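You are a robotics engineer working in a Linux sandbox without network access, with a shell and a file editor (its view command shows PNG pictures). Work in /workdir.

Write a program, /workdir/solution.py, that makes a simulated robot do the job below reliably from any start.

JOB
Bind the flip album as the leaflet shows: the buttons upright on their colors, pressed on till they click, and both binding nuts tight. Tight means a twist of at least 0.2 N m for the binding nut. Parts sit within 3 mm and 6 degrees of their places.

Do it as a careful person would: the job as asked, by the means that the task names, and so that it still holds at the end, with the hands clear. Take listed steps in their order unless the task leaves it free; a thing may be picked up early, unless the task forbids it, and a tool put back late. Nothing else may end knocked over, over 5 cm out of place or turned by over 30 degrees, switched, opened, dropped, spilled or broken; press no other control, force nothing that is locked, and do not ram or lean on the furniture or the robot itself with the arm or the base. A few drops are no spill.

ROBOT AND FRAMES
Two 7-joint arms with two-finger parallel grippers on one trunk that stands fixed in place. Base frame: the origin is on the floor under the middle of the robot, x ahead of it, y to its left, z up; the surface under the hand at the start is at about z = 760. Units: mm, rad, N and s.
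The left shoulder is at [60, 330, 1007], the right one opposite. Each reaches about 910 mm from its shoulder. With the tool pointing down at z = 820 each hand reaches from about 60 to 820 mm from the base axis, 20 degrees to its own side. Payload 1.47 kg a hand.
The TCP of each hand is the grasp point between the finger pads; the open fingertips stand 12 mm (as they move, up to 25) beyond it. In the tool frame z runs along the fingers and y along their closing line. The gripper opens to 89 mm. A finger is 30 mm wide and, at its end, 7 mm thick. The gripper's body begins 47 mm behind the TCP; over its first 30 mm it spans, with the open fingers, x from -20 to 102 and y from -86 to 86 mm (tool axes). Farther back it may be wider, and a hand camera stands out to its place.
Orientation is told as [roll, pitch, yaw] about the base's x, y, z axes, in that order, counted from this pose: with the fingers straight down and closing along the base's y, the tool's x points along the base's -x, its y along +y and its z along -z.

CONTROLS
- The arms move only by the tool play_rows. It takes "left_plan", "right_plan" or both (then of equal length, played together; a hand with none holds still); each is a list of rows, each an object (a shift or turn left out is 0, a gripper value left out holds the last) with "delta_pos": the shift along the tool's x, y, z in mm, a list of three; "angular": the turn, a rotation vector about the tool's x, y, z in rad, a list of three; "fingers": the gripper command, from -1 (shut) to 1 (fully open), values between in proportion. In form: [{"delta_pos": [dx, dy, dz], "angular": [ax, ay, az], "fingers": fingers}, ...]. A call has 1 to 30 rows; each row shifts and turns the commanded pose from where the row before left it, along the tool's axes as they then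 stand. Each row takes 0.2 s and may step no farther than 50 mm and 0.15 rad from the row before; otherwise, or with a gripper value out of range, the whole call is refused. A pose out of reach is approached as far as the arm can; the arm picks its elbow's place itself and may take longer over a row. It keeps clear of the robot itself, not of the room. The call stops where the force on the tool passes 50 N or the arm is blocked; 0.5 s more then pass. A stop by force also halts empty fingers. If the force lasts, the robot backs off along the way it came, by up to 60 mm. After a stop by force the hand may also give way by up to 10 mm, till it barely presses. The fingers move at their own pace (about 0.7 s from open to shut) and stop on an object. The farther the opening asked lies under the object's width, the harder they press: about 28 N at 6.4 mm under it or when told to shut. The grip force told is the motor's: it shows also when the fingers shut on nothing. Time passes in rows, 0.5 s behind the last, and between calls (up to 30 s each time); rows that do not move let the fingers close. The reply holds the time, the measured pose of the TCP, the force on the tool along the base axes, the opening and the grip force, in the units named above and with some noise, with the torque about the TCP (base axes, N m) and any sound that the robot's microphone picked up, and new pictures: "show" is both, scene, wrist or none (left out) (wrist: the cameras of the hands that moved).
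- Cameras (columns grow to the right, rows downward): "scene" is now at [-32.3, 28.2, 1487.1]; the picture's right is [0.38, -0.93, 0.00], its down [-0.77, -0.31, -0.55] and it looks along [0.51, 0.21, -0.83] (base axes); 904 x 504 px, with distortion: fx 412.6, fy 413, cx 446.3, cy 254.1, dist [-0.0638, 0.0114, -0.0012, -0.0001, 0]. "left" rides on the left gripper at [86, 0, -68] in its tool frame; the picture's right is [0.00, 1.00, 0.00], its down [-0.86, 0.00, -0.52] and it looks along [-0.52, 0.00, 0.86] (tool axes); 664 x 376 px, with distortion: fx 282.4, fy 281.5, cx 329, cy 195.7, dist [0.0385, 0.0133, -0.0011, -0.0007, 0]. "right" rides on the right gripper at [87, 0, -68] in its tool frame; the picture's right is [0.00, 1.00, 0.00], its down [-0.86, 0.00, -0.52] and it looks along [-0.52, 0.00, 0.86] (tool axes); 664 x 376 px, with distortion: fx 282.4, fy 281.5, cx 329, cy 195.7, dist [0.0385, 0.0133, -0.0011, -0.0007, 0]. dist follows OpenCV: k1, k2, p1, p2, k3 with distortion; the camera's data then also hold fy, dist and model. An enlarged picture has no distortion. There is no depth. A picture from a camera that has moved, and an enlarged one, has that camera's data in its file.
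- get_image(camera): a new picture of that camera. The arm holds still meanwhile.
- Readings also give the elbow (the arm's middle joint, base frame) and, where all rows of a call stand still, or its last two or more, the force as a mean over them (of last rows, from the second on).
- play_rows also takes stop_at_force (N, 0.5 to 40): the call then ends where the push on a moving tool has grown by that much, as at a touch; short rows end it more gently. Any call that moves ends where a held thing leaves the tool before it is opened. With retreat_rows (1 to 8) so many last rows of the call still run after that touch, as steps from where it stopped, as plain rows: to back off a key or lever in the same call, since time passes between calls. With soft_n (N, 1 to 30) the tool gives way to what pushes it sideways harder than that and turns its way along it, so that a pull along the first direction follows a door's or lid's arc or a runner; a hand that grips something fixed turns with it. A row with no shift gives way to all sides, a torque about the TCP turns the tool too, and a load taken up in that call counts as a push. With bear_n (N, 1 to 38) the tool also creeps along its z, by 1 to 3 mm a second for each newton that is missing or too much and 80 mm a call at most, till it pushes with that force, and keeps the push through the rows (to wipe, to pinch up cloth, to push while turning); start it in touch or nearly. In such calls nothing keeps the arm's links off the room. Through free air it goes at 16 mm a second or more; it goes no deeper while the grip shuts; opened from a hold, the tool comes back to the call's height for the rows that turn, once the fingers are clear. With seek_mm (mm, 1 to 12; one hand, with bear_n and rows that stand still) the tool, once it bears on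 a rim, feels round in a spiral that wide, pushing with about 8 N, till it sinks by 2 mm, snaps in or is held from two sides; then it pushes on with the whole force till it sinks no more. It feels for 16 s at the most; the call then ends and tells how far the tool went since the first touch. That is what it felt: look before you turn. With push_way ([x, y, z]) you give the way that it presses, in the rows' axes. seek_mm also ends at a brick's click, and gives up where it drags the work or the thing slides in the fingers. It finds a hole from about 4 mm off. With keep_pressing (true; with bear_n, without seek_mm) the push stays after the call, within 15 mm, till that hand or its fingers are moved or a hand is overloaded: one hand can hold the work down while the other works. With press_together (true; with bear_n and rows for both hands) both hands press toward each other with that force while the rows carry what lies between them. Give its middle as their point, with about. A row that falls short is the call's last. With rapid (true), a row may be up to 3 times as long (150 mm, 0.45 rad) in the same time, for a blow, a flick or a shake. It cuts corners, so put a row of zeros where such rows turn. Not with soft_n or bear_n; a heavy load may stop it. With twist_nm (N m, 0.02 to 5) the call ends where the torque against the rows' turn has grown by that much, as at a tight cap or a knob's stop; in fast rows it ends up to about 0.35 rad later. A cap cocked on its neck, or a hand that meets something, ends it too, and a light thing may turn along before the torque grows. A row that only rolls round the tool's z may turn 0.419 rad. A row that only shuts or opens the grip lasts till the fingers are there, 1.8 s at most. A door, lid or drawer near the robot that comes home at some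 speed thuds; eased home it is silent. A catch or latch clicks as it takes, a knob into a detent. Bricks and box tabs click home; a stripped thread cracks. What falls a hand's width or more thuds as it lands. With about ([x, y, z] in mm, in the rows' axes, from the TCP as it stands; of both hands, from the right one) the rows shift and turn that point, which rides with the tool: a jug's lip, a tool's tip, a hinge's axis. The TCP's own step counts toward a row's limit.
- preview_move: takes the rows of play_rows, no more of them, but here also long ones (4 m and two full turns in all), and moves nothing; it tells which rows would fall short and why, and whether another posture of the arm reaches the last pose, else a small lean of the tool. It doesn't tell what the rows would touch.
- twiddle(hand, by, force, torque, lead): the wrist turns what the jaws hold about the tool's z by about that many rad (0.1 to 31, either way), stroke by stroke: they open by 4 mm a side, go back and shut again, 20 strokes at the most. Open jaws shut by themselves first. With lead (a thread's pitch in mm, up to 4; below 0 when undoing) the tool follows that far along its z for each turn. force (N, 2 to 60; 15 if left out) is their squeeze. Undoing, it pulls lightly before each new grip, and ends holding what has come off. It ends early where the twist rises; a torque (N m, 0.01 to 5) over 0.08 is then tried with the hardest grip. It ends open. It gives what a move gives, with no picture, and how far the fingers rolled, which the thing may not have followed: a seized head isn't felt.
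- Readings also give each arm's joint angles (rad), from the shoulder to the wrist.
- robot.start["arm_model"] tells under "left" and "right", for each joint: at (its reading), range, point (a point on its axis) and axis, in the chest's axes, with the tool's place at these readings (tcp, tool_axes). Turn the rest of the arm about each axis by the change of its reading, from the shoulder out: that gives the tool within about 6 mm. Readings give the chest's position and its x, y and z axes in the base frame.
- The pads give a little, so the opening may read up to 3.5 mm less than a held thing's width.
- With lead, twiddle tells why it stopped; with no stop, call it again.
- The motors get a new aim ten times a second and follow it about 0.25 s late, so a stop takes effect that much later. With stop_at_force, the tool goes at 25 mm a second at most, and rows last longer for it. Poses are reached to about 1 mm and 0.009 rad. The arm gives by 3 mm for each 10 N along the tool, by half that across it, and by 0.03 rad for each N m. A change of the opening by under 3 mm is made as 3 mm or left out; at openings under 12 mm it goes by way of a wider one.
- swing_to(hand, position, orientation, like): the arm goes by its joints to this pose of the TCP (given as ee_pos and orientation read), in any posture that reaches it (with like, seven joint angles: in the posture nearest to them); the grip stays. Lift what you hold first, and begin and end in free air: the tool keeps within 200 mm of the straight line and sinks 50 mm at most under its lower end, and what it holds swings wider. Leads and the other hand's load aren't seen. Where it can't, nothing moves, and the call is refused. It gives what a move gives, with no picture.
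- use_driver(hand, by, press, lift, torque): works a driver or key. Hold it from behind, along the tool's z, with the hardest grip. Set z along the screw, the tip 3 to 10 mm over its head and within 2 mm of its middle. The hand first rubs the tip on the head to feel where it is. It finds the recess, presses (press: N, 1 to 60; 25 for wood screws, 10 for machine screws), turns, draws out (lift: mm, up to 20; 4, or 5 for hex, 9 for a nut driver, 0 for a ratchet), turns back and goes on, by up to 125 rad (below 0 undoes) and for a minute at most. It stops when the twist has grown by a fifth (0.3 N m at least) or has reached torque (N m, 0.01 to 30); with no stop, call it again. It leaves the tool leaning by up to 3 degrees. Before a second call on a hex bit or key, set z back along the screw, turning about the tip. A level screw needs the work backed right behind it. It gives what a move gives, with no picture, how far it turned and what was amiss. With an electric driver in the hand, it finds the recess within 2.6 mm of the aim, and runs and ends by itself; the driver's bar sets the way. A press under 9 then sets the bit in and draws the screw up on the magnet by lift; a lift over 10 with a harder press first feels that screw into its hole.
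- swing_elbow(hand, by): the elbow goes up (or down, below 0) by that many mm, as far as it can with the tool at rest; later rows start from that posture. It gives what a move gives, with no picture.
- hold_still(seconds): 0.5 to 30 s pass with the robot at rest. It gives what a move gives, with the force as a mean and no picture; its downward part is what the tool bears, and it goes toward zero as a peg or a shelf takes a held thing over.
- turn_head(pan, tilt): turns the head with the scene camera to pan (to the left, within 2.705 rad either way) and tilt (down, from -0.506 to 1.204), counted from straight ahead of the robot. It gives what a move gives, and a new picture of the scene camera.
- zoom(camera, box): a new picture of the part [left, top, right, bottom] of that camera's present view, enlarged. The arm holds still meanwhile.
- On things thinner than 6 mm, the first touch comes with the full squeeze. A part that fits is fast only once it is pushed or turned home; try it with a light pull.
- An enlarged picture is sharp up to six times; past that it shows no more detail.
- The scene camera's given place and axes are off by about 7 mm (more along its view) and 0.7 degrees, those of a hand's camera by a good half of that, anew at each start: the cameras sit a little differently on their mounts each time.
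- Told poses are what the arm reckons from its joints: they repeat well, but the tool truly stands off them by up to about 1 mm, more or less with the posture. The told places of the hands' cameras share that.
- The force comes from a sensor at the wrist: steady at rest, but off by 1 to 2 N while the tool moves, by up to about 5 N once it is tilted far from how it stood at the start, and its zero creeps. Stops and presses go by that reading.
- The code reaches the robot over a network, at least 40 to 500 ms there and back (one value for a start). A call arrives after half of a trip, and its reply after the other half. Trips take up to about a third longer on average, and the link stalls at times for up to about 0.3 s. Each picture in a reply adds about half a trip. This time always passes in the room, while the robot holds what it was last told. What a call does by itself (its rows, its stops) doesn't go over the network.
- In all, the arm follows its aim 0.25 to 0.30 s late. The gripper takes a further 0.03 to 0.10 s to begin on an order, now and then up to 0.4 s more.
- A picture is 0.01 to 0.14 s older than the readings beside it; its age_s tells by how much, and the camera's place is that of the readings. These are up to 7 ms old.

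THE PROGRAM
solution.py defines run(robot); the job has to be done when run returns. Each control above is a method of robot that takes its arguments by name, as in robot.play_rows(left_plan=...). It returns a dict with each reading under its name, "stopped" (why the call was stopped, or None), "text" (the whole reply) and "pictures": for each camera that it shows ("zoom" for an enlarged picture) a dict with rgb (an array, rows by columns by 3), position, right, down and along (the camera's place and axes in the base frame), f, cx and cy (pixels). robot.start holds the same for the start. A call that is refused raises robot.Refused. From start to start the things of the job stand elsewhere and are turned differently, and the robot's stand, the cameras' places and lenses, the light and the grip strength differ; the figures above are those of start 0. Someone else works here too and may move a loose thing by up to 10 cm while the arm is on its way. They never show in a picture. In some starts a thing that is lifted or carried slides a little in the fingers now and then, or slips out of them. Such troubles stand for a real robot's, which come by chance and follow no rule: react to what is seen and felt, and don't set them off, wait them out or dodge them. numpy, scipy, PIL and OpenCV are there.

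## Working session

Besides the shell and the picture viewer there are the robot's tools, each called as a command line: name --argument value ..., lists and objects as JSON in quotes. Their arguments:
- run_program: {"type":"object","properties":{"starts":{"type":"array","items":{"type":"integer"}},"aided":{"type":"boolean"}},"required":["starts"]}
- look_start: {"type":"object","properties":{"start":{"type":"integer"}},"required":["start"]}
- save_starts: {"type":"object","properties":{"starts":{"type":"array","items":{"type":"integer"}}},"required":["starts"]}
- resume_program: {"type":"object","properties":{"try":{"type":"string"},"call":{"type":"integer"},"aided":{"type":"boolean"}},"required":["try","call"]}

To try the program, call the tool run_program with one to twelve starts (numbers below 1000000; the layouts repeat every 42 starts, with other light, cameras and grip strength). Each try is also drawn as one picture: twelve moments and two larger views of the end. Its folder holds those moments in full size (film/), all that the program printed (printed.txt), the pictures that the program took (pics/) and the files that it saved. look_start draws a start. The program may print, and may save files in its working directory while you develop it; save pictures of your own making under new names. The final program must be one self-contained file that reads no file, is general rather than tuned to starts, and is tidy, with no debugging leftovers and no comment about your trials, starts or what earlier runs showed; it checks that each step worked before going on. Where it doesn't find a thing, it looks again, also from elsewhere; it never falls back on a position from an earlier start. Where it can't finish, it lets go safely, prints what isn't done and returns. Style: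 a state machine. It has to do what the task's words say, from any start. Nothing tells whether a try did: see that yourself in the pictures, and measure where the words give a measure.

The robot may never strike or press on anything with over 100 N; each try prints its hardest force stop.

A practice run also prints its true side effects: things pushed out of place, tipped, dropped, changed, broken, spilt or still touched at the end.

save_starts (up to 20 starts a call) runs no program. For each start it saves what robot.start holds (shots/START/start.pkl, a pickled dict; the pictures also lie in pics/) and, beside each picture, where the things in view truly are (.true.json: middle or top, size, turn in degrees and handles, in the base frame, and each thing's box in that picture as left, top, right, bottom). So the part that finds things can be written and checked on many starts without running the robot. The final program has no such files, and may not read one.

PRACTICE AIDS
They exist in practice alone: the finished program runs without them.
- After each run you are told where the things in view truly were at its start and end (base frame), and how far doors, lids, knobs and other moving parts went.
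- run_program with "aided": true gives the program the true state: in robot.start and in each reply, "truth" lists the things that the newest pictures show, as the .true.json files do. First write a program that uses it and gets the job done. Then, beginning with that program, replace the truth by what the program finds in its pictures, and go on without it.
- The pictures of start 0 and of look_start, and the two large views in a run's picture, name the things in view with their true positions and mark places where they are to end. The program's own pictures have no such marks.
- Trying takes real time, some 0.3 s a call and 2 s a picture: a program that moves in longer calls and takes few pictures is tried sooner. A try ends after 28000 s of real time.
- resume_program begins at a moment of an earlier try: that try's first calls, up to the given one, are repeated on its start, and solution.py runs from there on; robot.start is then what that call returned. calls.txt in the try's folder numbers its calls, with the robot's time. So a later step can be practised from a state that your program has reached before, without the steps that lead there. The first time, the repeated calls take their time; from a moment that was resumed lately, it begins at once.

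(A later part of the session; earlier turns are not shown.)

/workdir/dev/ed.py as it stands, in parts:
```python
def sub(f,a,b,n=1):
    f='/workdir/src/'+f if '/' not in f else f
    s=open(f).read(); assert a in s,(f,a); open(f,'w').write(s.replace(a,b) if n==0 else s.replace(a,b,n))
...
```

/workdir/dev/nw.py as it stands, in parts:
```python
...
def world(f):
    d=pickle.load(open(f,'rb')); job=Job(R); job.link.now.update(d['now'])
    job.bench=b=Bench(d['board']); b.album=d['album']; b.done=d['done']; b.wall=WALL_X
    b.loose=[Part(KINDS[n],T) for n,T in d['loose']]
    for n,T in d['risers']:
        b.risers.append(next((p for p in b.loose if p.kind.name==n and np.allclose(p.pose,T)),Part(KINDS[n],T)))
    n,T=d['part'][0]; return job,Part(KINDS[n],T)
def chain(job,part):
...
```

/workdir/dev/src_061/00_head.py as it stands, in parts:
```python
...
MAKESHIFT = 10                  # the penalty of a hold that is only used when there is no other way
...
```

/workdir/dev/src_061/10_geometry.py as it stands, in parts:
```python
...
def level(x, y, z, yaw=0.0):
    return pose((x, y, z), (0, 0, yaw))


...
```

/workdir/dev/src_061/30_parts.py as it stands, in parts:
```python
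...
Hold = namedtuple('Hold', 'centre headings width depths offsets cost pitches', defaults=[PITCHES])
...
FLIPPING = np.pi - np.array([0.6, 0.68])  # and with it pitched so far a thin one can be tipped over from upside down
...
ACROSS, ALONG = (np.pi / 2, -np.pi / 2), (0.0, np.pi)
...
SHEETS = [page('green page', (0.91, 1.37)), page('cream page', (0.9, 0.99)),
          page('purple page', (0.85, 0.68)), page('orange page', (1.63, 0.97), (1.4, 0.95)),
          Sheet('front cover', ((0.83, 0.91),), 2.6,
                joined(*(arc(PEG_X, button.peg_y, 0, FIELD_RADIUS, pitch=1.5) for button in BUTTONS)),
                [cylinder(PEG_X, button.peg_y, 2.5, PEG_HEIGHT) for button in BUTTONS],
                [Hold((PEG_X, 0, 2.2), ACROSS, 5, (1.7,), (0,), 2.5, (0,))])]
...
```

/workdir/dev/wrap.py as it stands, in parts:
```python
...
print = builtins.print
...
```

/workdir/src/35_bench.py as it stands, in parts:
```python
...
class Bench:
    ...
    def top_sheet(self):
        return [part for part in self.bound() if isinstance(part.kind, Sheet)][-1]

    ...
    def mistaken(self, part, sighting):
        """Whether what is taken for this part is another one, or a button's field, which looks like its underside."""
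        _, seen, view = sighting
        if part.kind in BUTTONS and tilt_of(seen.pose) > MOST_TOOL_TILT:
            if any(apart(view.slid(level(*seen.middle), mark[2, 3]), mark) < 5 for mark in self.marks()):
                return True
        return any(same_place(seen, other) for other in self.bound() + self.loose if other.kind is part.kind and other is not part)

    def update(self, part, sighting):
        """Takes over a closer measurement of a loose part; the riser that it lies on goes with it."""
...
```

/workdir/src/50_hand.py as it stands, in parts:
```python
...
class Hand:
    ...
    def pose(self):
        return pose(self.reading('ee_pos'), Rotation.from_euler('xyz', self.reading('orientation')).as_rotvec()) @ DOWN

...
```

View /workdir/runs/064_start174/film.png

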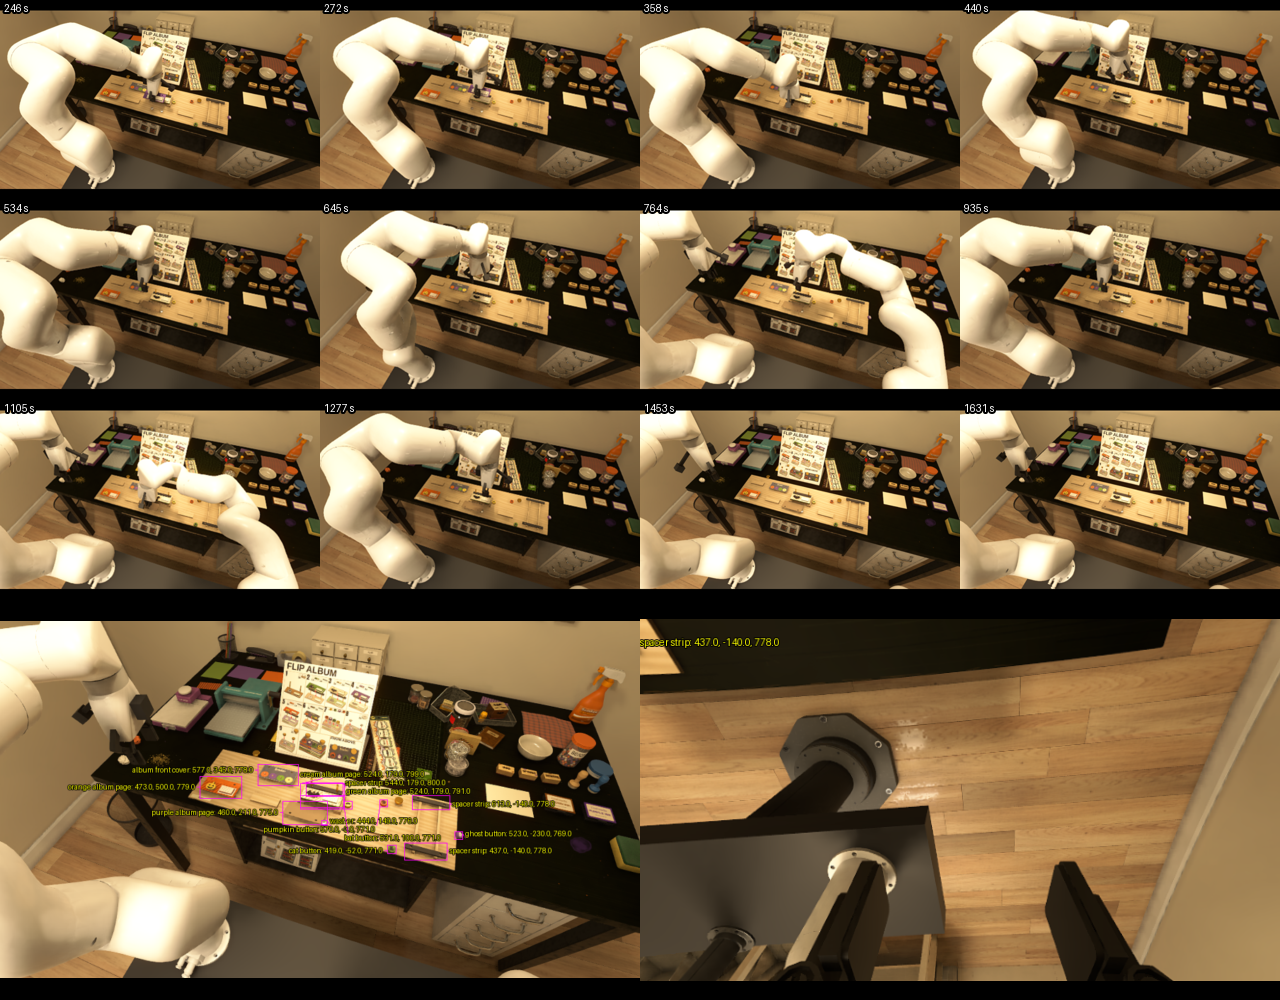

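```bash
cd /workdir; cat src/30_parts.py
```

```text
# ---------------------------------------------------------------- the kinds of parts
# A part's frame lies in the middle of its top face, with x toward the posts once it is in the album.
# Colours are shares of red and green (red, green and blue add up to 3) next to those of the board's wood,
# in dim and in bright light.

# A way to hold a part: the point between the pads, the tool's headings, the part's width there, how far
# the fingertips may go beyond that point, how far the tool may stand off it sideways, a penalty, and how
# far the tool may be pitched from straight down.
PITCHES = (0, *(sign * pitch for pitch in (0.08, 0.18, 0.3, 0.45, 0.6, 0.75) for sign in (1, -1)))
Hold = namedtuple('Hold', 'centre headings width depths offsets cost pitches', defaults=[PITCHES])
RIGHTING = np.array([0.5, 0.6])  # a part picked up with the tool pitched so far can be given a quarter turn,
FLIPPING = np.pi - np.array([0.6, 0.68])  # and with it pitched so far a thin one can be tipped over from upside down
OVERTURNED = (np.pi / 2, -np.pi / 2, np.pi)
ACROSS, ALONG = (np.pi / 2, -np.pi / 2), (0.0, np.pi)
ALL_ROUND, HALF_ROUND = np.radians(np.arange(0, 360, 15)), np.radians(np.arange(0, 180, 3))
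FINE_SWINGS = np.linspace(-0.28, 0.28, 15)
BARE_CARD = ((1.02, 0.99),)     # the colour of a sheet's underside


def unlike(shades, colour):
    return np.min([np.linalg.norm(colour - shade, axis=-1) for shade in shades], axis=0)


class Kind:
    """Each kind gives its outline(eye); a round one that for standing upright, and its shape(eye) from any side."""
    round = False
    period = 2 * np.pi          # the turn after which it looks the same
    seat_turns = (0.0,)         # the turns at which it may go into the album
    leans = ring(0.14, 4)       # how it may lie when it doesn't lie level
    topples = ()                # the tilts at which a round one lies when it is overturned,
    props = (0, 0.52)           # and by how much it may be propped up from those
    rights_itself = 0.0         # the greatest tilt from which it falls upright when it is let go
    spin = 0.45                 # how far it may turn as it falls
    swings = (0, -0.15, 0.15, -0.3, 0.3)  # how it may turn between the fingers
    seat_tilt = 0.2             # how far the tool may lean when it puts it in place
    seat_margin = 0             # the room that the fingers need there,
    seat_drop = MOST_DROP       # and how far over its place they may let go of it
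    leeway = 3.6                # how far off its place's height it may show
    vagueness = (0.05, 4)       # how far a close view may have its tilt and its height off
    least_score = 0.68
    spread = (2, 2, 3, 0.12, 0.12, 0.1)  # how far a fit may shift and turn it
    riser = holes = np.zeros((0, 3))

    def middle(self, T):
        return moved(T, (0, 0, -self.depth / 2))

    def heights(self, seat):
        """How far over its seat it meets what it goes onto, and how far over it it comes to rest."""
        return POST_HEIGHT + self.depth - seat[2, 3], 0.0

    def seated(self, miss):
        """Whether it counts as in its place when it shows at this pose, counted from there."""
        return np.hypot(*miss[:2, 3]) < 4 and abs(miss[2, 3]) < self.leeway and tilt_of(miss) < 0.1

    def yaws(self, within):
        """The turns to try when its yaw is known to within so much."""
        pitch = min(0.2, self.period / 3) if self.round else 0.035
        return np.arange(-min(within, self.period / 2), min(within, self.period / 2), pitch) + pitch / 2


class Sheet(Kind):
    """A page or the front cover."""
    spread, swings, rights_itself = (2, 2, 3, 0.05, 0.05, 0.03), FINE_SWINGS, 1.35
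    holes = lattice([POST_X], [-POST_Y, POST_Y], [0])

    def __init__(self, name, shades, depth, marks, reliefs, holds=()):
        self.name, self.shades, self.depth = name, shades, depth
        self.edges = joined(box(0, 0, 0, 29, 60), *(arc(*hole, 3.42) for hole in self.holes), marks)
        self.underside = joined(box(0, 0, -depth, 29, 60, pitch=3), *(arc(x, y, -depth, 3.42, pitch=0.5) for x, y, _ in self.holes))
        self.body = np.vstack([block(0, 0, 29, 60, 0, -depth), *reliefs])
        self.riser = block(0, 0, 14, 45, -depth)
        self.holds = [Hold((0, 0, -depth), ACROSS, 58, (3.5, 2), (0, -15, 15, -28, 28), 0),
                      Hold((0, 0, -depth), ACROSS, 58, (-0.3,), (0, -15, 15, -28, 28), MAKESHIFT),
                      Hold((0, 0, 0), ACROSS, 58, (3.5, 2), (-12, 12, -28, 28), 0, FLIPPING), *holds]

    def outline(self, eye):
        return self.edges if eye[2] > 0 else self.underside


def page(name, *shades):
    return Sheet(name, shades, 1.8, joined(box(-9, -28, 0, 16, 26), box(-9, -28, 6, 10.6, 20.6, 1.0)),
                 [block(-9, -28, 12, 22, 6), cylinder(-9.5, 27, 17, 6), block(-11, 27, 12, 22, 6)],
                 [Hold((-9, -22, 3), ACROSS, 21.2, (2.5, 1.5), (0,), 1.5, PITCHES[:5]),
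                  Hold((-9, -28, 3), ALONG, 41.2, (2.5, 1.5), (0, -8, 8, -16, 16), MAKESHIFT, PITCHES[:5])])


class Spacer(Kind):
    name, depth, period, seat_turns = 'spacer', 6.0, np.pi, (0.0, np.pi)
    least_score, spread, swings, spin = 0.75, (2, 2, 3, 0.05, 0.008, 0.03), FINE_SWINGS, 1.0
    body, holes = block(0, 0, 7, 56, 0, -6), lattice([0], [-POST_Y, POST_Y], [0])
    riser = np.vstack([block(0, s * RAIL_Y, 22, 4, -6) for s in (-1, 1)])
    holds = [Hold((0, 0, -3), ACROSS, 14, (2.6, 1.6), (0, -8, 8), 0),
             Hold((0, 0, -3), ACROSS, 14, (2.6, 1.6, 0.6), (0, -16, 16, -30, 30), MAKESHIFT)]

    def outline(self, eye):
        return joined(box(0, 0, 0, 7, 56, 1.0, 1.5, eye, 6.0), *(arc(*hole, 3.45, pitch=0.6) for hole in self.holes))


class Washer(Kind):
    name, round, radius, depth, seat_turns = 'washer', True, 8.5, 3.6, ALL_ROUND
    leans, topples, props = ring(0.3, 4), (np.pi,), (0,)
    seat_margin, vagueness, least_score, rights_itself = 4, (0.15, 5), 0.6, 1.35
    shades = ((0.92, 0.97), (0.8, 0.93))
    body = cylinder(0, 0, 8.5, 0, -3.6)
    riser = np.vstack([cylinder(0, 0, 5.5, -3.6), cylinder(0, 0, 2.5, 4)])
    holds = [Hold((0, 0, -2), ALL_ROUND, 17, (4, 3), (0, -8, 8), 0),
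             Hold((0, 0, -2), ALL_ROUND, 17, (1.3,), (0, -8, 8), MAKESHIFT),
             Hold((0, 0, -2), ALL_ROUND, 17, (4, 3), (0, -8, 8), 0, FLIPPING),
             Hold((0, 0, -2), ALL_ROUND, 17, (1.7,), (0, -8, 8), MAKESHIFT, (np.pi,))]
    rims = joined(*(arc(0, 0, z, radius, pitch=0.6) for z, radius in ((0, 3.42), (-0.74, 8.5), (-3.6, 8.0), (-3.6, 4.22))))

    def yaws(self, within):
        return (0.0,)

    def outline(self, eye):
        return joined(drum(eye, 8.5, -0.74, -3.4), arc(0, 0, -0.74, 8.5, *facing(eye, 0, 0, 8.5)),
                      arc(0, 0, 0, 3.42, pitch=0.6))

    def shape(self, eye):
        return unhidden(joined(self.rims, flanks(eye, 0, 0, -0.74, -3.1, 8.5)), eye, [(7.9, -0.05, -3.55)])


class Button(Kind):
    round, radius, depth = True, 11.0, 10.0
    leans, topples = ring(0.5, 4), (np.pi / 2, np.pi)
    seat_tilt, seat_margin, seat_drop, leeway, least_score = 0.1, 2, -1, 2.2, 0.7
    body = cylinder(0, 0, 11, 0, -10)
    holds = [Hold((0, 0, -5), ACROSS, 22, (3, 1.5, 0), (0, -8, 8), 0),
             Hold((0, 0, -5), ALL_ROUND, 22, (3, 1.5, 0), (0, -8, 8), 0.4),
             Hold((0, 0, -5), ALL_ROUND, 22, (1.5, 0), (-12, 12), MAKESHIFT),
             Hold((0, 0, -5), ALL_ROUND, 22, (-1.3,), (0, -8, 8), MAKESHIFT + 1),
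             Hold((0, 0, -5), ALL_ROUND, 22, (3, 1), (0, 4), 2, np.pi / 2 - RIGHTING),
             Hold((0, 0, -5), ALL_ROUND, 22, (1.5, 0.5), (-4, -8), 0, (np.pi - 0.37,)),
             Hold((0, 0, -5), ALL_ROUND, 22, (3, 1.5, 0), (0, -8, 8), MAKESHIFT, OVERTURNED)]
    rims = joined(*(arc(0, 0, z, radius) for z, radius in ((0, 10.2), (-0.8, 11), (-9.6, 11), (-10, 10.6))))

    def __init__(self, name, shades, peg_y, *icon):
        self.name, self.shades, self.peg_y = name, shades, peg_y
        self.icon = joined(*map(polygon, icon))

    def outline(self, eye):
        return joined(drum(eye, 11, -0.8, -9.6), self.icon)

    def shape(self, eye):
        silhouette = unhidden(joined(self.rims, flanks(eye, 0, 0, -0.8, -9.6, 11)), eye,
                              [(10.93, -0.8, -9.6), (10.15, 0, -10)], (1, -1))
        return joined(silhouette, arc(0, 0, -9.2, 2.7, pitch=0.5)) if eye[2] < -25 else silhouette

    def heights(self, seat):
        return PEG_HEIGHT, PEG_HEIGHT - 0.7


class Nut(Kind):
    name, round, radius, depth, period, seat_turns = 'nut', True, 12.4, 18.0, 2 * np.pi / NUT_TEETH, ALL_ROUND
    leans, topples = ring(0.25, 4), (0.98, np.pi / 2, np.pi)
    seat_tilt, seat_drop, least_score = 0.08, -1, 0.66
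    shades = ((1.42, 1.2), (1.3, 1.18))
    body = np.vstack([cylinder(0, 0, 12.4, 0, -9), cylinder(0, 0, 6, -9, -18)])
    holds = [Hold((0, 0, -4.5), ALL_ROUND, 24.8, (4, 2), (0, -8, 8), 0),
             Hold((0, 0, -4.5), ALL_ROUND, 24.8, (3, 1), (0, 4), 2, np.pi / 2 - RIGHTING),
             Hold((0, 0, -14.5), ALL_ROUND, 12, (0,), (0,), 0, np.pi - RIGHTING),
             Hold((0, 0, -4.5), ALL_ROUND, 24.8, (3, 1.5), (0, -8, 8), MAKESHIFT, OVERTURNED),
             Hold((0, 0, -14.5), ALL_ROUND, 12, (3,), (0, -8, 8), MAKESHIFT, (np.pi,))]
    crown = joined(knurl(0, 11.57), knurl(-1, 12.58))
    rims = joined(crown, knurl(-8.2, 12.58), knurl(-9, 11.57),
                  *(arc(0, 0, z, radius, pitch=0.7) for z, radius in ((-9, 6), (-18, 6), (-18, 4.05))))

    def outline(self, eye):
        toward, half = facing(eye, 0, 0, 12.58)
        return joined(self.crown, knurl(-8.1, 12.58, toward, half - 0.1))

    def shape(self, eye):
        sides = flanks(eye, 0, 0, -1, -8.2, 12.5), flanks(eye, 0, 0, -9, -18, 6)
        return unhidden(joined(self.rims, *sides), eye, [(11.5, 0, -9), (5.9, -9, -18)])

    def heights(self, seat):
        entry, _ = super().heights(seat)
        return entry, entry - NUT_ENTRY


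BUTTONS = [
    Button('pumpkin button', ((1.6, 0.96), (1.4, 0.95), (1.2, 0.95)), 42,
           '-6.8,3.9 -6.8,1.6 -7.4,0 -6.8,-1.6 -6.8,-3.9 -5.4,-5.7 -3.7,-6.6 -1.9,-6.85 0.9,-6.4 2.3,-5.6 3.5,-4.1 '
           '3.6,-1.7 3.9,-1.1 7,-1.6 7.2,0 4,0.8 3.6,1.7 3.5,4.1 2.3,5.6 0.9,6.4 -1.9,6.85 -3.7,6.6 -5.4,5.7',
           '-0.95,-3.95 -0.95,-1.3 1.7,-2.65', '-0.95,3.95 -0.95,1.3 1.7,2.65'),
    Button('ghost button', ((0.85, 0.7), (0.95, 0.72)), 14,
           '-7.4,5.55 -7.4,-5.55 -1.5,-4.6 -0.2,-6.4 1.1,-6.9 1.7,-6.3 1.15,-4.2 4.4,-3.75 5.8,-3.1 7,-1.6 7.4,0 '
           '7,1.6 5.8,3.1 4.4,3.75 1.15,4.2 1.7,6.3 1.1,6.9 -0.2,6.4 -1.5,4.6'),
    Button('cat button', ((0.9, 1.36), (0.93, 1.27)), -14,
           '-7.4,-3.9 -6.5,-4.1 -5.9,-5.9 -2.7,-6.9 0.7,-5.5 0.5,-4 -2.8,-5 -4.9,-4.4 -5.4,-2.8 -3.6,-3.2 -1.8,-3.1 '
           '-0.3,-2.3 0.8,-1 2.4,-2.3 7.3,-2.2 5.6,0.4 5.6,3.2 7.3,5.8 2.4,5.9 0.9,4.6 -0.3,6 -2.4,6.8 -4.1,6.8 '
           '-6,6.1 -7.4,6.1'),
    Button('bat button', ((1.24, 1.22), (1.07, 1.17), (0.9, 1.1)), -42,
           '-0.25,-8.3 4.1,-4.6 1.3,-2.4 0.9,-1.2 4.2,-1 2.6,0 4.2,1 0.9,1.2 1.3,2.4 4.1,4.6 -0.25,8.3 -0.35,6.25 '
           '-3.1,5.15 -1.85,3.45 -4.1,2.15 -3.4,0.9 -4.5,0 -3.4,-0.9 -4.1,-2.15 -1.85,-3.45 -3.1,-5.15 -0.35,-6.25')]
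BACK_COVER = page('back cover', (1.16, 1.04))
SHEETS = [page('green page', (0.91, 1.37)), page('cream page', (0.9, 0.99)),
          page('purple page', (0.85, 0.68)), page('orange page', (1.63, 0.97), (1.4, 0.95)),
          Sheet('front cover', ((0.83, 0.91),), 2.6,
                joined(*(arc(PEG_X, button.peg_y, 0, FIELD_RADIUS, pitch=1.5) for button in BUTTONS)),
                [cylinder(PEG_X, button.peg_y, 2.5, PEG_HEIGHT) for button in BUTTONS],
                [Hold((PEG_X, 0, 2.2), ACROSS, 5, (1.7,), (0,), 2.5, (0,))])]
SPACER, WASHER, NUT = Spacer(), Washer(), Nut()

JIG = np.vstack([block(0, s * 65, 35, 4, 0.5) for s in (-1, 1)]
                + [block(r * 32, s * 58, 3, 11, 0.5) for r in (-1, 1) for s in (-1, 1)]
                + [cylinder(POST_X, s * POST_Y, 3, POST_HEIGHT) for s in (-1, 1)])


def board_outline(eye):
    return box(0, 0, 0, *BOARD_HALF, 5.0, 5.0, eye, BOARD_DEPTH)


def tip_outline(eye):
    """A post's tip: its flat top, the shoulder under its cone, and the thread down to its groove."""
    toward, half = facing(eye, 0, 0, 3)
    shoulder = np.arccos(max(-1.0, -0.6 * eye[2] / max(1.0, np.hypot(*eye[:2]))))
    return joined(arc(0, 0, 0, 2.0, pitch=0.25), arc(0, 0, -1.7, 3, toward, shoulder, 0.6),
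                  flanks(eye, 0, 0, -1.7, -THREAD_LENGTH, 2.95), arc(0, 0, -THREAD_LENGTH, 3, toward, half - 0.2, 0.5))


def field_outline(eye):
    """The rim of the coloured field round a peg."""
    return arc(0, 0, 0, FIELD_RADIUS)


Step = namedtuple('Step', 'kind seat')


def leaflet():
    """The steps of the job: each part and its place in the album's frame."""
    z = 0.0
    for sheet in SHEETS:
        yield Step(SPACER, level(POST_X, 0, z + SPACER.depth))
        z += SPACER.depth + sheet.depth
        yield Step(sheet, level(0, 0, z))
    for button in BUTTONS:
        yield Step(button, level(PEG_X, button.peg_y, z + button.depth))
    for kind in (WASHER, NUT):
        z += kind.depth
        for side in (1, -1):
            yield Step(kind, level(POST_X, side * POST_Y, z))


STEPS = list(leaflet())
```

```bash
cd /workdir; cat src/40_survey.py
```

```text
# ---------------------------------------------------------------- finding the board and the parts

Sighting = namedtuple('Sighting', 'score part view')
Hint = namedtuple('Hint', 'value kind pose chart')
BOARD_SPREAD = (10, 10, 10, 0.012, 0.012, 0.02)
NEAR = 14.0  # how far round its supposed place a loose part is fitted


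def find_board(view):
    """The board's pose in a wide picture, or None."""
    middle = view.slid(view.camera @ level(0, 0, 1), BOARD_Z)
    T, score = locate(view, board_outline, [level(*middle[:3, 3])], 400, np.radians(np.arange(-20, 21)),
                      BOARD_SPREAD, step=5.0)
    return T if score > 0.75 else None


def fit_board(views, board):
    """Fits the board's rim against the dark table. A row of parts can look like an end of the board, so the fit
    begins at several places along it, and the best one counts."""
    def fits(guesses, reaches):
        return [refine(views, lambda _, eye: board_outline(eye), T, BOARD_SPREAD, reaches) for T in guesses]

    tones = [view.tone for view in views]
    for view in views:
        view.tone = toned(np.minimum(view.rgb, 0.25 * np.percentile(view.rgb, 85, axis=(0, 1))), 1.0)
    rough = fits([board, *(levelled(board) @ level(0, y, 0) for y in (-30, -15, 15, 30))], (25, 20, 14, 10, 6, 4, 2))
    for view, tone in zip(views, tones):
        view.tone = tone
    return max(fits([T for T, _ in rough], (1.5, 1.0)), key=lambda fit: fit[1])[0]


def sighted(view, part, score):
    """A fit counts for less if little of the part is in sight."""
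    return Sighting(score * min(1.0, view.shows(view.project(part.body[::7])).mean() / 0.7), part, view)


def measure(view, part, within, yaws, guesses=None):
    """Fits a part within so many mm of its pose and near one of these turns, and also from the other guessed
    poses. By default those are the leans at which it may lie, tried only if it doesn't fit well."""
    kind, T = part.kind, part.pose
    step = max(0.5 if kind.round else 0.8, 1.3 * view.mm_per_pixel(T[:3, 3]))
    fit = locate(view, kind.outline, [T], within, yaws, kind.spread, step)
    if not kind.round and tilt_of(T) < 0.02:
        flat = locate(view, kind.outline, [T], within, yaws, (2, 2, 0.4, 0.003, 0.003, 0.03), step)
        flat = refine([view], lambda _, eye: kind.outline(eye), flat[0], kind.spread, (0.5 * step,))
        fit = flat if flat[1] > fit[1] - 0.02 else fit
    if guesses is None and fit[1] < kind.least_score + 0.1:
        flat = level(*part.middle + UP * kind.depth / 2, yaw_of(T))
        guesses = [turned(U, part.middle, lean)
                   for lean, U in product(ring(0, 1) + kind.leans, [flat, T] if tilt_of(T) > 0.1 else [flat])]
    if guesses:
        other = locate(view, kind.outline, guesses, within, yaws, kind.spread, step, tries=6)
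        fit = other if other[1] > fit[1] + 0.03 else fit
    return sighted(view, Part(kind, fit[0]), fit[1])


def measure_overturned(view, part):
    """Fits a round part that lies on its side or upside down near its place. Less likely, it is propped up."""
    kind, ground, fits = part.kind, part.body[:, 2].min(), []
    for tilt, propped, yaws in product(kind.topples, kind.props, np.split(span(0.1, 2 * np.pi - 0.1, 0.2), 4)):
        lying = pose(turn=(0, tilt - propped, 0)) @ level(0, 0, kind.depth / 2)

        def outline(eye):
            points, tangents = kind.shape(moved(np.linalg.inv(lying), eye))
            return moved(lying, points), tangents @ lying[:3, :3].T

        guess = view.slid(level(*part.middle), ground - moved(lying, kind.body)[:, 2].min())
        T, score = locate(view, outline, [guess], NEAR, yaws, (2, 2, 6, 0.06, 0.06, 0.1),
                          max(0.5, 1.3 * view.mm_per_pixel(part.middle)), tries=2)
        rests = abs(T[2, 3] - guess[2, 3]) < 18 and tilt_of(T) < 0.3
        fits.append(sighted(view, Part(kind, T @ lying), score * rests * (1 - 0.15 * propped)))
    return max(fits, key=lambda fit: evidence(fit, kind.shape))


def evidence(sighting, outline):
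    """How much speaks for a fit: the points of its outline that lie on edges, less those that don't."""
    eye = moved(np.linalg.inv(sighting.part.pose), sighting.view.camera[:3, 3])
    return (2 * sighting.score - 1) * len(outline(eye)[0])


def measure_loose(view, part):
    """Fits a loose part near its place; a round one may have any turn, or be overturned."""
    kind = part.kind
    if not kind.round:
        return measure(view, part, NEAR, kind.yaws(0.12))
    if tilt_of(part.pose) > MOST_TOOL_TILT:
        part = Part(kind, raised(view.slid(level(*part.middle), part.body[:, 2].min() + kind.depth / 2), kind.depth / 2))
    upright, overturned = measure(view, part, NEAR, kind.yaws(np.pi)), measure_overturned(view, part)
    return overturned if evidence(overturned, kind.shape) > evidence(upright, kind.outline) else upright


def find_fallen(chart, part, known, roll):
    """The likeliest fit, if any, of a sheet or a spacer that has fallen from about this pose and rolled over so far.
    It may lean steeply, or lie high up on the album."""
    kind, view = part.kind, chart.view
    below = level(*part.pose[:2, 3], BOARD_Z + 20, np.arctan2(-part.pose[0, 1], part.pose[1, 1]))

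    def possible(T):
        body = moved(T, kind.body[::23])
        return (-10 < np.percentile(body[:, 2] - chart.relief.heights(body), 2) < 15
                and not any(same_place(Part(kind, T), other) for other in known)
                and (not roll or chart.likeness(BARE_CARD, moved(T, block(0, 0, 22, 50, 0)[::23])) > 0.8))

    planes = [pose(view.slid(below, BOARD_Z + z)[:3, 3], lean) @ level(0, 0, 0, yaw_of(below)) @ pose(turn=(0, roll, 0))
              for slope, count in ((0, 1), (0.2, 6), (0.4, 12), (0.6, 18), (0.8, 12)) for lean in ring(slope, count)
              for z in np.arange(4 - 80 * slope, 66 + 50 * slope, 15)]
    fits = []
    for T in islice(filter(possible, candidates(view, kind.outline, planes, 80, span(-kind.spin, kind.spin, 0.07), 2.5, 2)), 16):
        T, _ = polished(view, kind.outline, T, (6, 6, 12, 0.15, 0.15, 0.06), 2.5)
        T, score = polished(view, kind.outline, T, kind.spread, 0.8)
        fits.append(sighted(view, Part(kind, T), score * possible(T)))
    return sorted((fit for fit in fits if fit.score >= kind.least_score - 0.08), key=lambda fit: -fit.score)[:1]


def measure_load(hand):
    """The pose of the part in a hand, which may have slid or turned between the fingers; None if it doesn't show."""
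    part, tool = hand.carried, hand.pose
    kind, pads = part.kind, moved(tool, (0, 0, fingertip(hand.opening) - 3))
    slips = [shifted(turned(part.pose, pads, angle * tool[:3, 1]), sink * tool[:3, 2])
             for sink, angle in product((-1.5, 0, 1.5, 3, 4.5), kind.swings)]
    view = hand.view_past if isinstance(kind, Sheet) else hand.view
    score, seen, _ = measure(view(part.body, 8), part, 7, kind.yaws(np.pi if kind.round else 0.05), slips)
    T = seen.pose
    if len(kind.holes):
        views = [view(moved(T, [hole]), 8) for hole in kind.holes]
        T, score = refine(views, lambda _, eye: kind.outline(eye), T, (1, 1, 1, 0.01, 0.004, 0.01), (1.2, 0.8, 0.5, 0.3))
    return T if score >= kind.least_score - 0.15 else None


def find_mark(hand, outline, T, within, depth=0.01):
    """Where a mark of the album shows in a close picture: within so many mm of T, and about depth off its plane."""
    view = hand.view(moved(T, outline(np.zeros(3))[0]), within)
    found, score = locate(view, outline, [T], within, (0.0,), (2, 2, depth, 0.001, 0.001, 0.001), step=0.3, tries=6)
    if score < 0.6:
        raise Setback('the album does not show clearly')
    return found[:3, 3]


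def find_album(hand, bench, within):
    """The album's pose, from its marks."""
    album, marks = bench.album, bench.marks()
    if bench.seat().kind in BUTTONS:
        found = [find_mark(hand, field_outline, marks[0], min(within, 10), 0.5)]
    else:
        found = [find_mark(hand, tip_outline, mark, within) for mark in marks]
    places = moved(np.linalg.inv(album), [mark[:3, 3] for mark in marks])
    if len(found) == 2:
        eye, across = (hand.pose @ hand.mount)[:3, 3], found[1] - found[0]
        found = eye + (found - eye) * 2 * POST_Y / np.linalg.norm(across)
        album = level(0, 0, 0, np.arctan2(-across[0], across[1]))
    album = shifted(album, (found - moved(album, places)).mean(0))
    if abs(album[2, 3] - ALBUM_Z) > 4:
        raise Setback('the album does not sit in its jig')
    return album


def find_clutter(view, bench, part):
    """Points on what lies round a part on the dark table, beside or behind the board."""
    frame, half, eye = level(*part.pose[:2, 3], CLUTTER_Z), 45, view.camera[:3, 3]
    flat, shown = view.flattened(frame, (half, half), 1.0)
    places = moved(frame, np.dstack([*np.indices(shown.shape) - half, np.zeros(shown.shape)]))
    rays = places[:, :, None] + (eye - places)[:, :, None] * span(-10, 20, 2)[:, None] / (eye[2] - CLUTTER_Z)
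    bare = shown & (bench.relief(plus=[part]).room(rays, 2) > 0)
    bare &= moved(np.linalg.inv(bench.board), places)[..., 0] > -BOARD_HALF[0]
    lit = bare & (flat.mean(2) > 0.27 * np.percentile(view.rgb.mean(2), 92))
    return places[cv2.morphologyEx(lit.astype(np.uint8), cv2.MORPH_OPEN, np.ones((3, 3))) > 0]


def settled(sighting, ground, slack):
    """The part slid along the line of sight till it rests on something, if that is within the view's vagueness
    and so many mm more, or as much more as it takes to get out of the ground."""
    _, part, view = sighting
    tilt, height = part.kind.vagueness
    T = levelled(part.pose) if tilt_of(part.pose) < tilt else part.pose
    shifts = sorted(span(-height - slack, height + slack + max(0, BOARD_Z - part.body[:, 2].min()), 0.25), key=abs)
    body = part.kind.body[::7] * (0.9, 0.9, 1)
    for U in (view.slid(T, T[2, 3] + shift) for shift in shifts):
        if abs(ground.room(moved(U, body))) <= 0.15:
            return Part(part.kind, U)
    return Part(part.kind, T)


class Chart:
    """What one view shows of a stretch of the workplace, seen from above in the plane of the parts' tops."""
    STEP = 1.25

    def __init__(self, view, relief, middle, half):
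        self.view, self.relief = view, relief
        self.frame = relief.board @ level(*middle)
        self.eye = moved(np.linalg.inv(self.frame), view.camera[:3, 3])
        flat, self.shown = view.flattened(self.frame, half, self.STEP)
        self.field = edge_field(flat, self.shown)
        bare, shown = view.flattened(relief.board, np.array(BOARD_HALF) - 5, 4.0)
        self.wood = np.median(bare[shown] if shown.any() else flat.reshape(-1, 3), axis=0) + 4
        self.colour, self.light = self.coloured(flat)
        cells = np.moveaxis(np.indices(self.shown.shape), 0, -1) - np.array(self.shown.shape) // 2
        self.places = moved(self.frame, np.dstack([cells * self.STEP, np.zeros(self.shown.shape)]))
        self.open = self.shown & (middle[0] + cells[..., 0] * self.STEP < relief.wall)

    def coloured(self, rgb):
        share = (rgb + 4.0) / self.wood
        return share[..., :2] / share.mean(-1, keepdims=True), share.mean(-1)

    @staticmethod
    def alike(shades, colour, light):
        return np.exp(-(unlike(shades, colour) / 0.13) ** 2) * (light > 0.12)

    def likeness(self, shades, points):
        """The share of these points that show in one of these colours."""
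        uv = np.clip(self.view.project(points), 0, self.view.size - 1).astype(int)
        return self.alike(shades, *self.coloured(self.view.rgb[uv[:, 1], uv[:, 0]])).mean()

    def cover(self, part):
        """Leaves what this part hides out of the search for colours."""
        hull = cv2.convexHull(self.view.project(part.body[::7]).astype(np.int32))
        mask = cv2.fillConvexPoly(np.zeros_like(self.view.hidden), hull, 1)
        self.open &= cv2.remap(mask, self.view.project(self.places).astype(np.float32), None, cv2.INTER_NEAREST) == 0

    def matches(self, outline, yaws, count, gap, bonus=0.0):
        score, yaw = match(self.field, self.STEP, outline, yaws, self.eye)
        return [(value, self.frame @ level(x, y, 0, yaw[cell]))
                for value, x, y, cell in peaks((score + bonus) * self.open, self.STEP, gap, count) if value > 0.25]

    def sheet_hints(self):
        for value, T in self.matches(lambda _: box(0, 0, 0, 29, 60), HALF_ROUND, 5, 40):
            bands = [self.view.flattened(T @ level(s * POST_X, 0, 0), (6, 30), 2.0)[0] for s in (-1, 1)]
            colours = [self.coloured(np.median(band, axis=(0, 1)))[0] for band in bands]
            for kind in {min([BACK_COVER, *SHEETS], key=lambda kind: unlike(kind.shades, colour)) for colour in colours}:
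                yield Hint(value - min(unlike(kind.shades, colour) for colour in colours), kind, T, self)

    def hints(self, kind):
        if kind is SPACER:
            for value, T in self.matches(SPACER.outline, HALF_ROUND, 8, 12):
                strip = self.view.flattened(T, (3, 50), 2.0)[0]
                if self.coloured(np.percentile(strip, 75, axis=(0, 1)))[1] < 0.6:
                    yield Hint(value, kind, T, self)
            return
        alike = self.alike(kind.shades, self.colour, self.light) * self.open
        disc = cv2.getStructuringElement(cv2.MORPH_ELLIPSE, (2 * round(kind.radius / self.STEP) + 1,) * 2)
        share = cv2.filter2D(alike.astype(np.float32), -1, disc / disc.sum())
        rim = lambda eye: drum(eye, kind.radius, 0, -min(kind.depth, 9))
        for value, T in self.matches(rim, (0.0,), 4, 22, 0.6 * share):
            if value > 0.6:
                yield Hint(value, kind, T, self)

    def fitted(self, kind, T):
        """Fits a part whose top shows at T; it is taken to lie on what the line of sight meets first."""
        for z in np.arange(ALBUM_Z + POST_HEIGHT, TABLE_Z, -1.0):
            top = self.view.slid(T, z + kind.depth)
            if np.median(self.relief.heights(moved(top, ring(4, 6)))) >= z:
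                break
        if kind.round:
            upright = measure(self.view, Part(kind, top), 7, kind.yaws(np.pi))
            return self.overturned(Part(kind, top)) if upright.score < kind.least_score else upright
        flips = np.arange(0, kind.period, np.pi)
        return measure(self.view, Part(kind, top), 4, np.add.outer(flips, kind.yaws(0.05)).ravel())

    def overturned(self, part):
        """Fits an overturned part. From afar much else looks like that, so its colour has to agree, and it is never sure."""
        score, part, view = measure_overturned(self.view, part)
        alike = self.likeness(part.kind.shades, part.body[::5]) > 0.4
        return Sighting(min(score, part.kind.least_score) * alike, part, view)


def same_place(a, b):
    """Whether two parts lie so that they can only be one and the same thing."""
    aligned = a.kind.round or np.abs(np.diag(a.pose.T @ b.pose)[:3]).min() > 0.95
    return (aligned and a.kind.round == b.kind.round and isinstance(a.kind, Sheet) == isinstance(b.kind, Sheet)
            and np.linalg.norm(a.middle[:2] - b.middle[:2]) < (14 if a.kind.round else 10)
            and abs(a.middle[2] - b.middle[2]) < 20)


def confirmed(hints, wanted, known):
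    """Follows up the hints, best first, till the wanted parts are found for sure. Known parts are passed by."""
    fits, kept = [], []
    for hint in sorted(hints, key=lambda hint: -hint.value):
        kind = hint.kind
        sure = [s for s in kept if s.part.kind is kind and s.score >= kind.least_score + 0.1]
        tried = [other for other, _ in fits if other.kind is kind]
        if len(sure) >= wanted[kind] or len(tried) >= wanted[kind] + 5 or any(apart(hint.pose, o.pose) < 8 for o in tried):
            continue
        fits.append((hint, hint.chart.fitted(kind, hint.pose)))
        kept = []
        for _, sighting in sorted(fits, key=lambda fit: fit[0].kind.least_score - fit[1].score - 0.4 * fit[0].value):
            part, others = sighting.part, [s.part for s in kept]
            if (sighting.score >= part.kind.least_score and sum(o.kind is part.kind for o in others) < wanted[part.kind]
                    and not any(same_place(part, other) for other in others + known)):
                kept.append(sighting)
    return kept


def sightings(charts, wanted, known):
    """The wanted parts (so many of each kind) that the charts show, apart from the known ones."""
    hints = [hint for chart in charts if set(wanted) & set(SHEETS) for hint in chart.sheet_hints()]
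    hints += [hint for chart in charts if SPACER in wanted for hint in chart.hints(SPACER)]
    found = confirmed(hints, wanted, known)
    parts = known + [sighting.part for sighting in found]
    covers = [part.pose for part in parts if part.kind is SHEETS[-1]]  # a part that lies on one is to be found
    for chart, part in product(charts, parts):
        if not any(apart(part.pose, cover) < 25 and part.pose[2, 3] <= cover[2, 3] for cover in covers):
            chart.cover(part)
    return found + confirmed([hint for chart, kind in product(charts, wanted) if kind.round
                              for hint in chart.hints(kind)], wanted, known)
```

```bash
cd /workdir; ls runs/064_start174/*.pkl; PYTHONPATH=dev python - <<'E'
from ed import *
sub('30_parts.py', '''                      Hold((0, 0, 0), ACROSS, 58, (3.5, 2), (-12, 12, -28, 28), 0, FLIPPING), *holds]''',
'''                      Hold((0, 0, 0), ACROSS, 58, (3.5, 2), (-12, 12, -28, 28), 0, FLIPPING),
                      Hold((0, 0, 0), ACROSS, 58, (3.5, 2, 0.3), (0, -28, 28, -50, 50), MAKESHIFT, np.pi + np.array([0, -0.3, 0.3])),
                      *holds]''')
E
./build.sh; cd dev; cat p0.py | head -30; cat > nw2.py <<'E'
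from nw import *
import glob
f=sorted(glob.glob('/workdir/runs/064_start174/noway*.pkl'))[0]
def P(p,yaw,lean):
    return pose(p, np.radians([*lean,0])) @ level(0,0,0,np.radians(yaw))
for p,yaw,lean in [((453.92,187.34,781.57),-53.4,(-69.8,-150.9)),((457.48,183.98,780.18),-8.6,(-11.5,-156.4)),((454.4,199.76,776.14),-0.9,(-2.2,-166.7)),((457.56,211.75,777.39),-1.2,(-3.8,-168.5)),((458.3,223.42,776.19),-2.9,(-9.4,-168.4)),((458.71,234.61,776.53),-8.9,(-17.8,-168.))]:
    job,part=world(f); part.pose=P(p,yaw,lean)
    job.bench.loose=[q for q in job.bench.loose if q.kind is not part.kind]
    print(chain(job,part),flush=True)
E
python nw2.py
```

```text
runs/064_start174/noway789.pkl
runs/064_start174/views.pkl
from lib import *
class R:
    start=pickle.load(open('/workdir/shots/0/start.pkl','rb'))
KINDS={k.name:k for k in [BACK_COVER,*SHEETS,*BUTTONS,SPACER,WASHER,NUT]}
import os
def setup(s):
    job=Job(R)
    if not os.path.exists(f'/tmp/bench{s}.pkl'):
        vs,B,tr=pickle.load(open(f'/tmp/head{s}.pkl','rb'))
        job.bench=b=Bench(B); L=[]
        for g in sightings(job.head_charts(vs,B),b.wanted(),b.bound()):
            _,part,view=g
            if len(part.kind.riser):
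                b.risers.append(Part(part.kind, view.slid(levelled(part.pose), RISER_Z + part.kind.depth))); b.loose.append(b.risers[-1])
            else: b.loose.append(settled(g,b.relief(),15))
        pickle.dump((B,[(p.kind.name,p.pose) for p in b.loose]),open(f'/tmp/bench{s}.pkl','wb'))
    B,L=pickle.load(open(f'/tmp/bench{s}.pkl','rb'))
    job.bench=b=Bench(B)
    for n,T in L:
        b.loose.append(Part(KINDS[n],T))
        if len(KINDS[n].riser): b.risers.append(b.loose[-1])
    return job
def advance(job,step):
    b=job.bench
    while b.done<step:
        k=b.seat().kind; b.loose.remove(next(p for p in b.loose if p.kind is k)); b.done+=1
if __name__=='__main__':
    for s in (0,1,2,3,5,6,7,9,11,12,13,17):
        job=setup(s); b=job.bench
        print(s,np.round(b.board[:2,3]),' | '.join(f'{p.kind.name[:3]} {np.round(moved(np.linalg.inv(b.board),p.pose[:3,3])).astype(int)} t{np.degrees(tilt_of(p.pose)):.0f}' for p in b.loose if not len(p.kind.riser)).replace('  ',' '))
purple page [-70.   7.  16.] t166
     drag l[w10 gap 0 tip[ 1.2  0.6 -6.4] roll -2.5 tooltilt 0>0 part 166 h -0.2 [-70. -58.  18.] 3s]
     relay l[w58 gap 6 tip[ -0.  -26.4  -3.3] roll 2.2 tooltilt 27>17 part 180 h 0.0 [ -30. -180.    6.] 1s]
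     relay l[w58 gap 12 tip[ -0.  -11.9  -3.9] roll -0.7 tooltilt 34>72 part 74 h 0.0 [-40. 120.  58.] 1s]
     bind l[w21 gap 12 tip[ -9.  -22.    0.5] roll -1.6 tooltilt 0>0 part 0 h -31.5 [ 0.  0. 38.] 0s]
purple page [-67.   4.  14.] t157
     drag l[w10 gap 0 tip[ 3.5  0.3 -9.1] roll -2.5 tooltilt 0>0 part 157 h 0.0 [-67.  69.  18.] 3s]
     relay l[w58 gap 12 tip[ 0. 26.  2.] roll 1.7 tooltilt 23>0 part 180 h 0.0 [ -30. -180.    6.] 2s]
     relay l[w58 gap 12 tip[ -0.  -11.9  -3.9] roll -0.7 tooltilt 34>72 part 74 h 0.0 [-40. 120.  58.] 1s]
     bind l[w21 gap 12 tip[ -9.  -22.    0.5] roll -1.6 tooltilt 0>0 part 0 h -31.5 [ 0.  0. 38.] 0s]
purple page [-70.  20.  10.] t167
     drag l[w10 gap 0 tip[ 1.3  0.  -6.2] roll -0.5 tooltilt 0>0 part 167 h -0.2 [-80.  30.  20.] 2s]
     relay l[w58 gap 6 tip[ -0.  -11.5  -4.8] roll 1.6 tooltilt 41>72 part 69 h 0.0 [-40. 124.  57.] 1s]
     bind l[w21 gap 12 tip[ -9.  -22.    0.5] roll -1.6 tooltilt 0>0 part 0 h -31.5 [ 0.  0. 38.] 0s]
purple page [-66.  32.  11.] t169
     drag l[w10 gap 0 tip[-5.2  0.1 -5.3] roll -2.6 tooltilt 0>0 part 169 h -3.5 [-66.  67.  14.] 2s]
     relay l[w58 gap 12 tip[ 0.  26.   3.5] roll 1.7 tooltilt 11>0 part 180 h 0.0 [ -30. -180.    6.] 1s]
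     relay l[w58 gap 12 tip[ -0.  -11.9  -3.9] roll -0.7 tooltilt 34>72 part 74 h 0.0 [-40. 120.  58.] 1s]
     bind l[w21 gap 12 tip[ -9.  -22.    0.5] roll -1.6 tooltilt 0>0 part 0 h -31.5 [ 0.  0. 38.] 0s]
purple page [-66.  43.  10.] t169
     drag l[w10 gap 0 tip[ 0.9 -0.  -5.6] roll -2.4 tooltilt 0>0 part 169 h 0.0 [-71.  57.  19.] 2s]
     relay l[w58 gap 12 tip[ 0.  26.4 -3.3] roll 1.5 tooltilt 21>17 part 180 h 0.0 [ -30. -180.    6.] 1s]
     relay l[w58 gap 12 tip[ -0.  -11.9  -3.9] roll -0.7 tooltilt 34>72 part 74 h 0.0 [-40. 120.  58.] 1s]
     bind l[w21 gap 12 tip[ -9.  -22.    0.5] roll -1.6 tooltilt 0>0 part 0 h -31.5 [ 0.  0. 38.] 0s]
purple page [-65.  55.  11.] t169
     drag l[w10 gap 0 tip[ 0.9  0.  -5.4] roll -2.6 tooltilt 0>0 part 169 h -0.0 [-65.  70.  18.] 2s]
     relay l[w58 gap 12 tip[ 0.  26.   3.5] roll 1.6 tooltilt 11>0 part 180 h 0.0 [ -30. -180.    6.] 1s]
     relay l[w58 gap 12 tip[ -0.  -11.9  -3.9] roll -0.7 tooltilt 34>72 part 74 h 0.0 [-40. 120.  58.] 1s]
     bind l[w21 gap 12 tip[ -9.  -22.    0.5] roll -1.6 tooltilt 0>0 part 0 h -31.5 [ 0.  0. 38.] 0s]
```

```bash
cd /workdir; PYTHONPATH=dev python - <<'E'
from ed import *
sub('30_parts.py', '''                      Hold((0, 0, 0), ACROSS, 58, (3.5, 2, 0.3), (0, -28, 28, -50, 50), MAKESHIFT, np.pi + np.array([0, -0.3, 0.3])),
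                      *holds]''',
'''                      *(Hold((0, y, 0), ACROSS, 58, (3.5, 2, 0.3), (0,), MAKESHIFT + abs(y) / 16, UPSIDE_DOWN)
                        for y in (0, -25, 25, -40, 40, -54, 54)), *holds]''')
sub('30_parts.py', '''OVERTURNED = (np.pi / 2, -np.pi / 2, np.pi)
''', '''OVERTURNED, UPSIDE_DOWN = (np.pi / 2, -np.pi / 2, np.pi), np.pi + np.array([0, -0.3, 0.3])
''')
E
./build.sh; cd dev; python nw2.py
```

```text
purple page [-70.   7.  16.] t166
     drag l[w10 gap 0 tip[ 1.2  0.6 -6.4] roll -2.5 tooltilt 0>0 part 166 h -0.5 [-64.  21.  18.] 2s]
     relay l[w58 gap 6 tip[-0.  53.4  1.9] roll 1.7 tooltilt 16>17 part 180 h 0.5 [ -30. -180.    6.] 1s]
     relay l[w58 gap 12 tip[ -0.  -11.9  -3.9] roll -0.7 tooltilt 34>72 part 74 h 0.0 [-40. 120.  58.] 1s]
     bind l[w21 gap 12 tip[ -9.  -22.    0.5] roll -1.6 tooltilt 0>0 part 0 h -31.5 [ 0.  0. 38.] 0s]
purple page [-67.   4.  14.] t157
     drag l[w10 gap 0 tip[ 3.5  0.3 -9.1] roll -2.5 tooltilt 0>0 part 157 h -0.1 [-67.  39.  17.] 2s]
     relay l[w58 gap 12 tip[-0.  54.   0.3] roll 1.7 tooltilt 23>0 part 180 h 0.0 [ -30. -180.    6.] 1s]
     relay l[w58 gap 12 tip[ -0.  -11.9  -3.9] roll -0.7 tooltilt 34>72 part 74 h 0.0 [-40. 120.  58.] 1s]
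     bind l[w21 gap 12 tip[ -9.  -22.    0.5] roll -1.6 tooltilt 0>0 part 0 h -31.5 [ 0.  0. 38.] 0s]
purple page [-70.  20.  10.] t167
     drag l[w10 gap 0 tip[ 7.4 -0.1 -6.3] roll -2.3 tooltilt 0>0 part 167 h -0.2 [-70.  35.  18.] 2s]
     relay l[w58 gap 12 tip[-0.  54.   3.5] roll 1.7 tooltilt 13>0 part 180 h 0.0 [ -30. -180.    6.] 1s]
     relay l[w58 gap 12 tip[ -0.  -11.9  -3.9] roll -0.7 tooltilt 34>72 part 74 h 0.0 [-40. 120.  58.] 1s]
     bind l[w21 gap 12 tip[ -9.  -22.    0.5] roll -1.6 tooltilt 0>0 part 0 h -31.5 [ 0.  0. 38.] 0s]
purple page [-66.  32.  11.] t169
     drag l[w10 gap 0 tip[-5.2  0.1 -5.3] roll -2.6 tooltilt 0>0 part 169 h -0.2 [-66.  47.  14.] 2s]
     relay l[w58 gap 12 tip[-0.  54.   3.5] roll 1.7 tooltilt 11>0 part 180 h 0.0 [ -30. -180.    6.] 1s]
     relay l[w58 gap 12 tip[ -0.  -11.9  -3.9] roll -0.7 tooltilt 34>72 part 74 h 0.0 [-40. 120.  58.] 1s]
     bind l[w21 gap 12 tip[ -9.  -22.    0.5] roll -1.6 tooltilt 0>0 part 0 h -31.5 [ 0.  0. 38.] 0s]
purple page [-66.  43.  10.] t169
     relay l[w58 gap 12 tip[-0.  54.   0.3] roll 1.6 tooltilt 11>0 part 180 h 0.0 [ -30. -180.    6.] 1s]
     relay l[w58 gap 12 tip[ -0.  -11.9  -3.9] roll -0.7 tooltilt 34>72 part 74 h 0.0 [-40. 120.  58.] 1s]
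     bind l[w21 gap 12 tip[ -9.  -22.    0.5] roll -1.6 tooltilt 0>0 part 0 h -31.5 [ 0.  0. 38.] 0s]
purple page [-65.  55.  11.] t169
     relay l[w58 gap 12 tip[-0. 40.  2.] roll 1.6 tooltilt 11>0 part 180 h 0.0 [ -30. -180.    6.] 1s]
     relay l[w58 gap 12 tip[ -0.  -11.9  -3.9] roll -0.7 tooltilt 34>72 part 74 h 0.0 [-40. 120.  58.] 1s]
     bind l[w21 gap 12 tip[ -9.  -22.    0.5] roll -1.6 tooltilt 0>0 part 0 h -31.5 [ 0.  0. 38.] 0s]
```

```bash
cd /workdir; PYTHONPATH=dev python - <<'E'
from ed import *
sub('35_bench.py', '''                return True
        return any(same_place''', '''                return True
        if part.kind in SHEETS and np.linalg.norm(seen.middle - self.top_sheet().middle) < 5:
            return True
        return any(same_place''')
E
dev/res.sh 5 0 0
```

```text
(no output)
```

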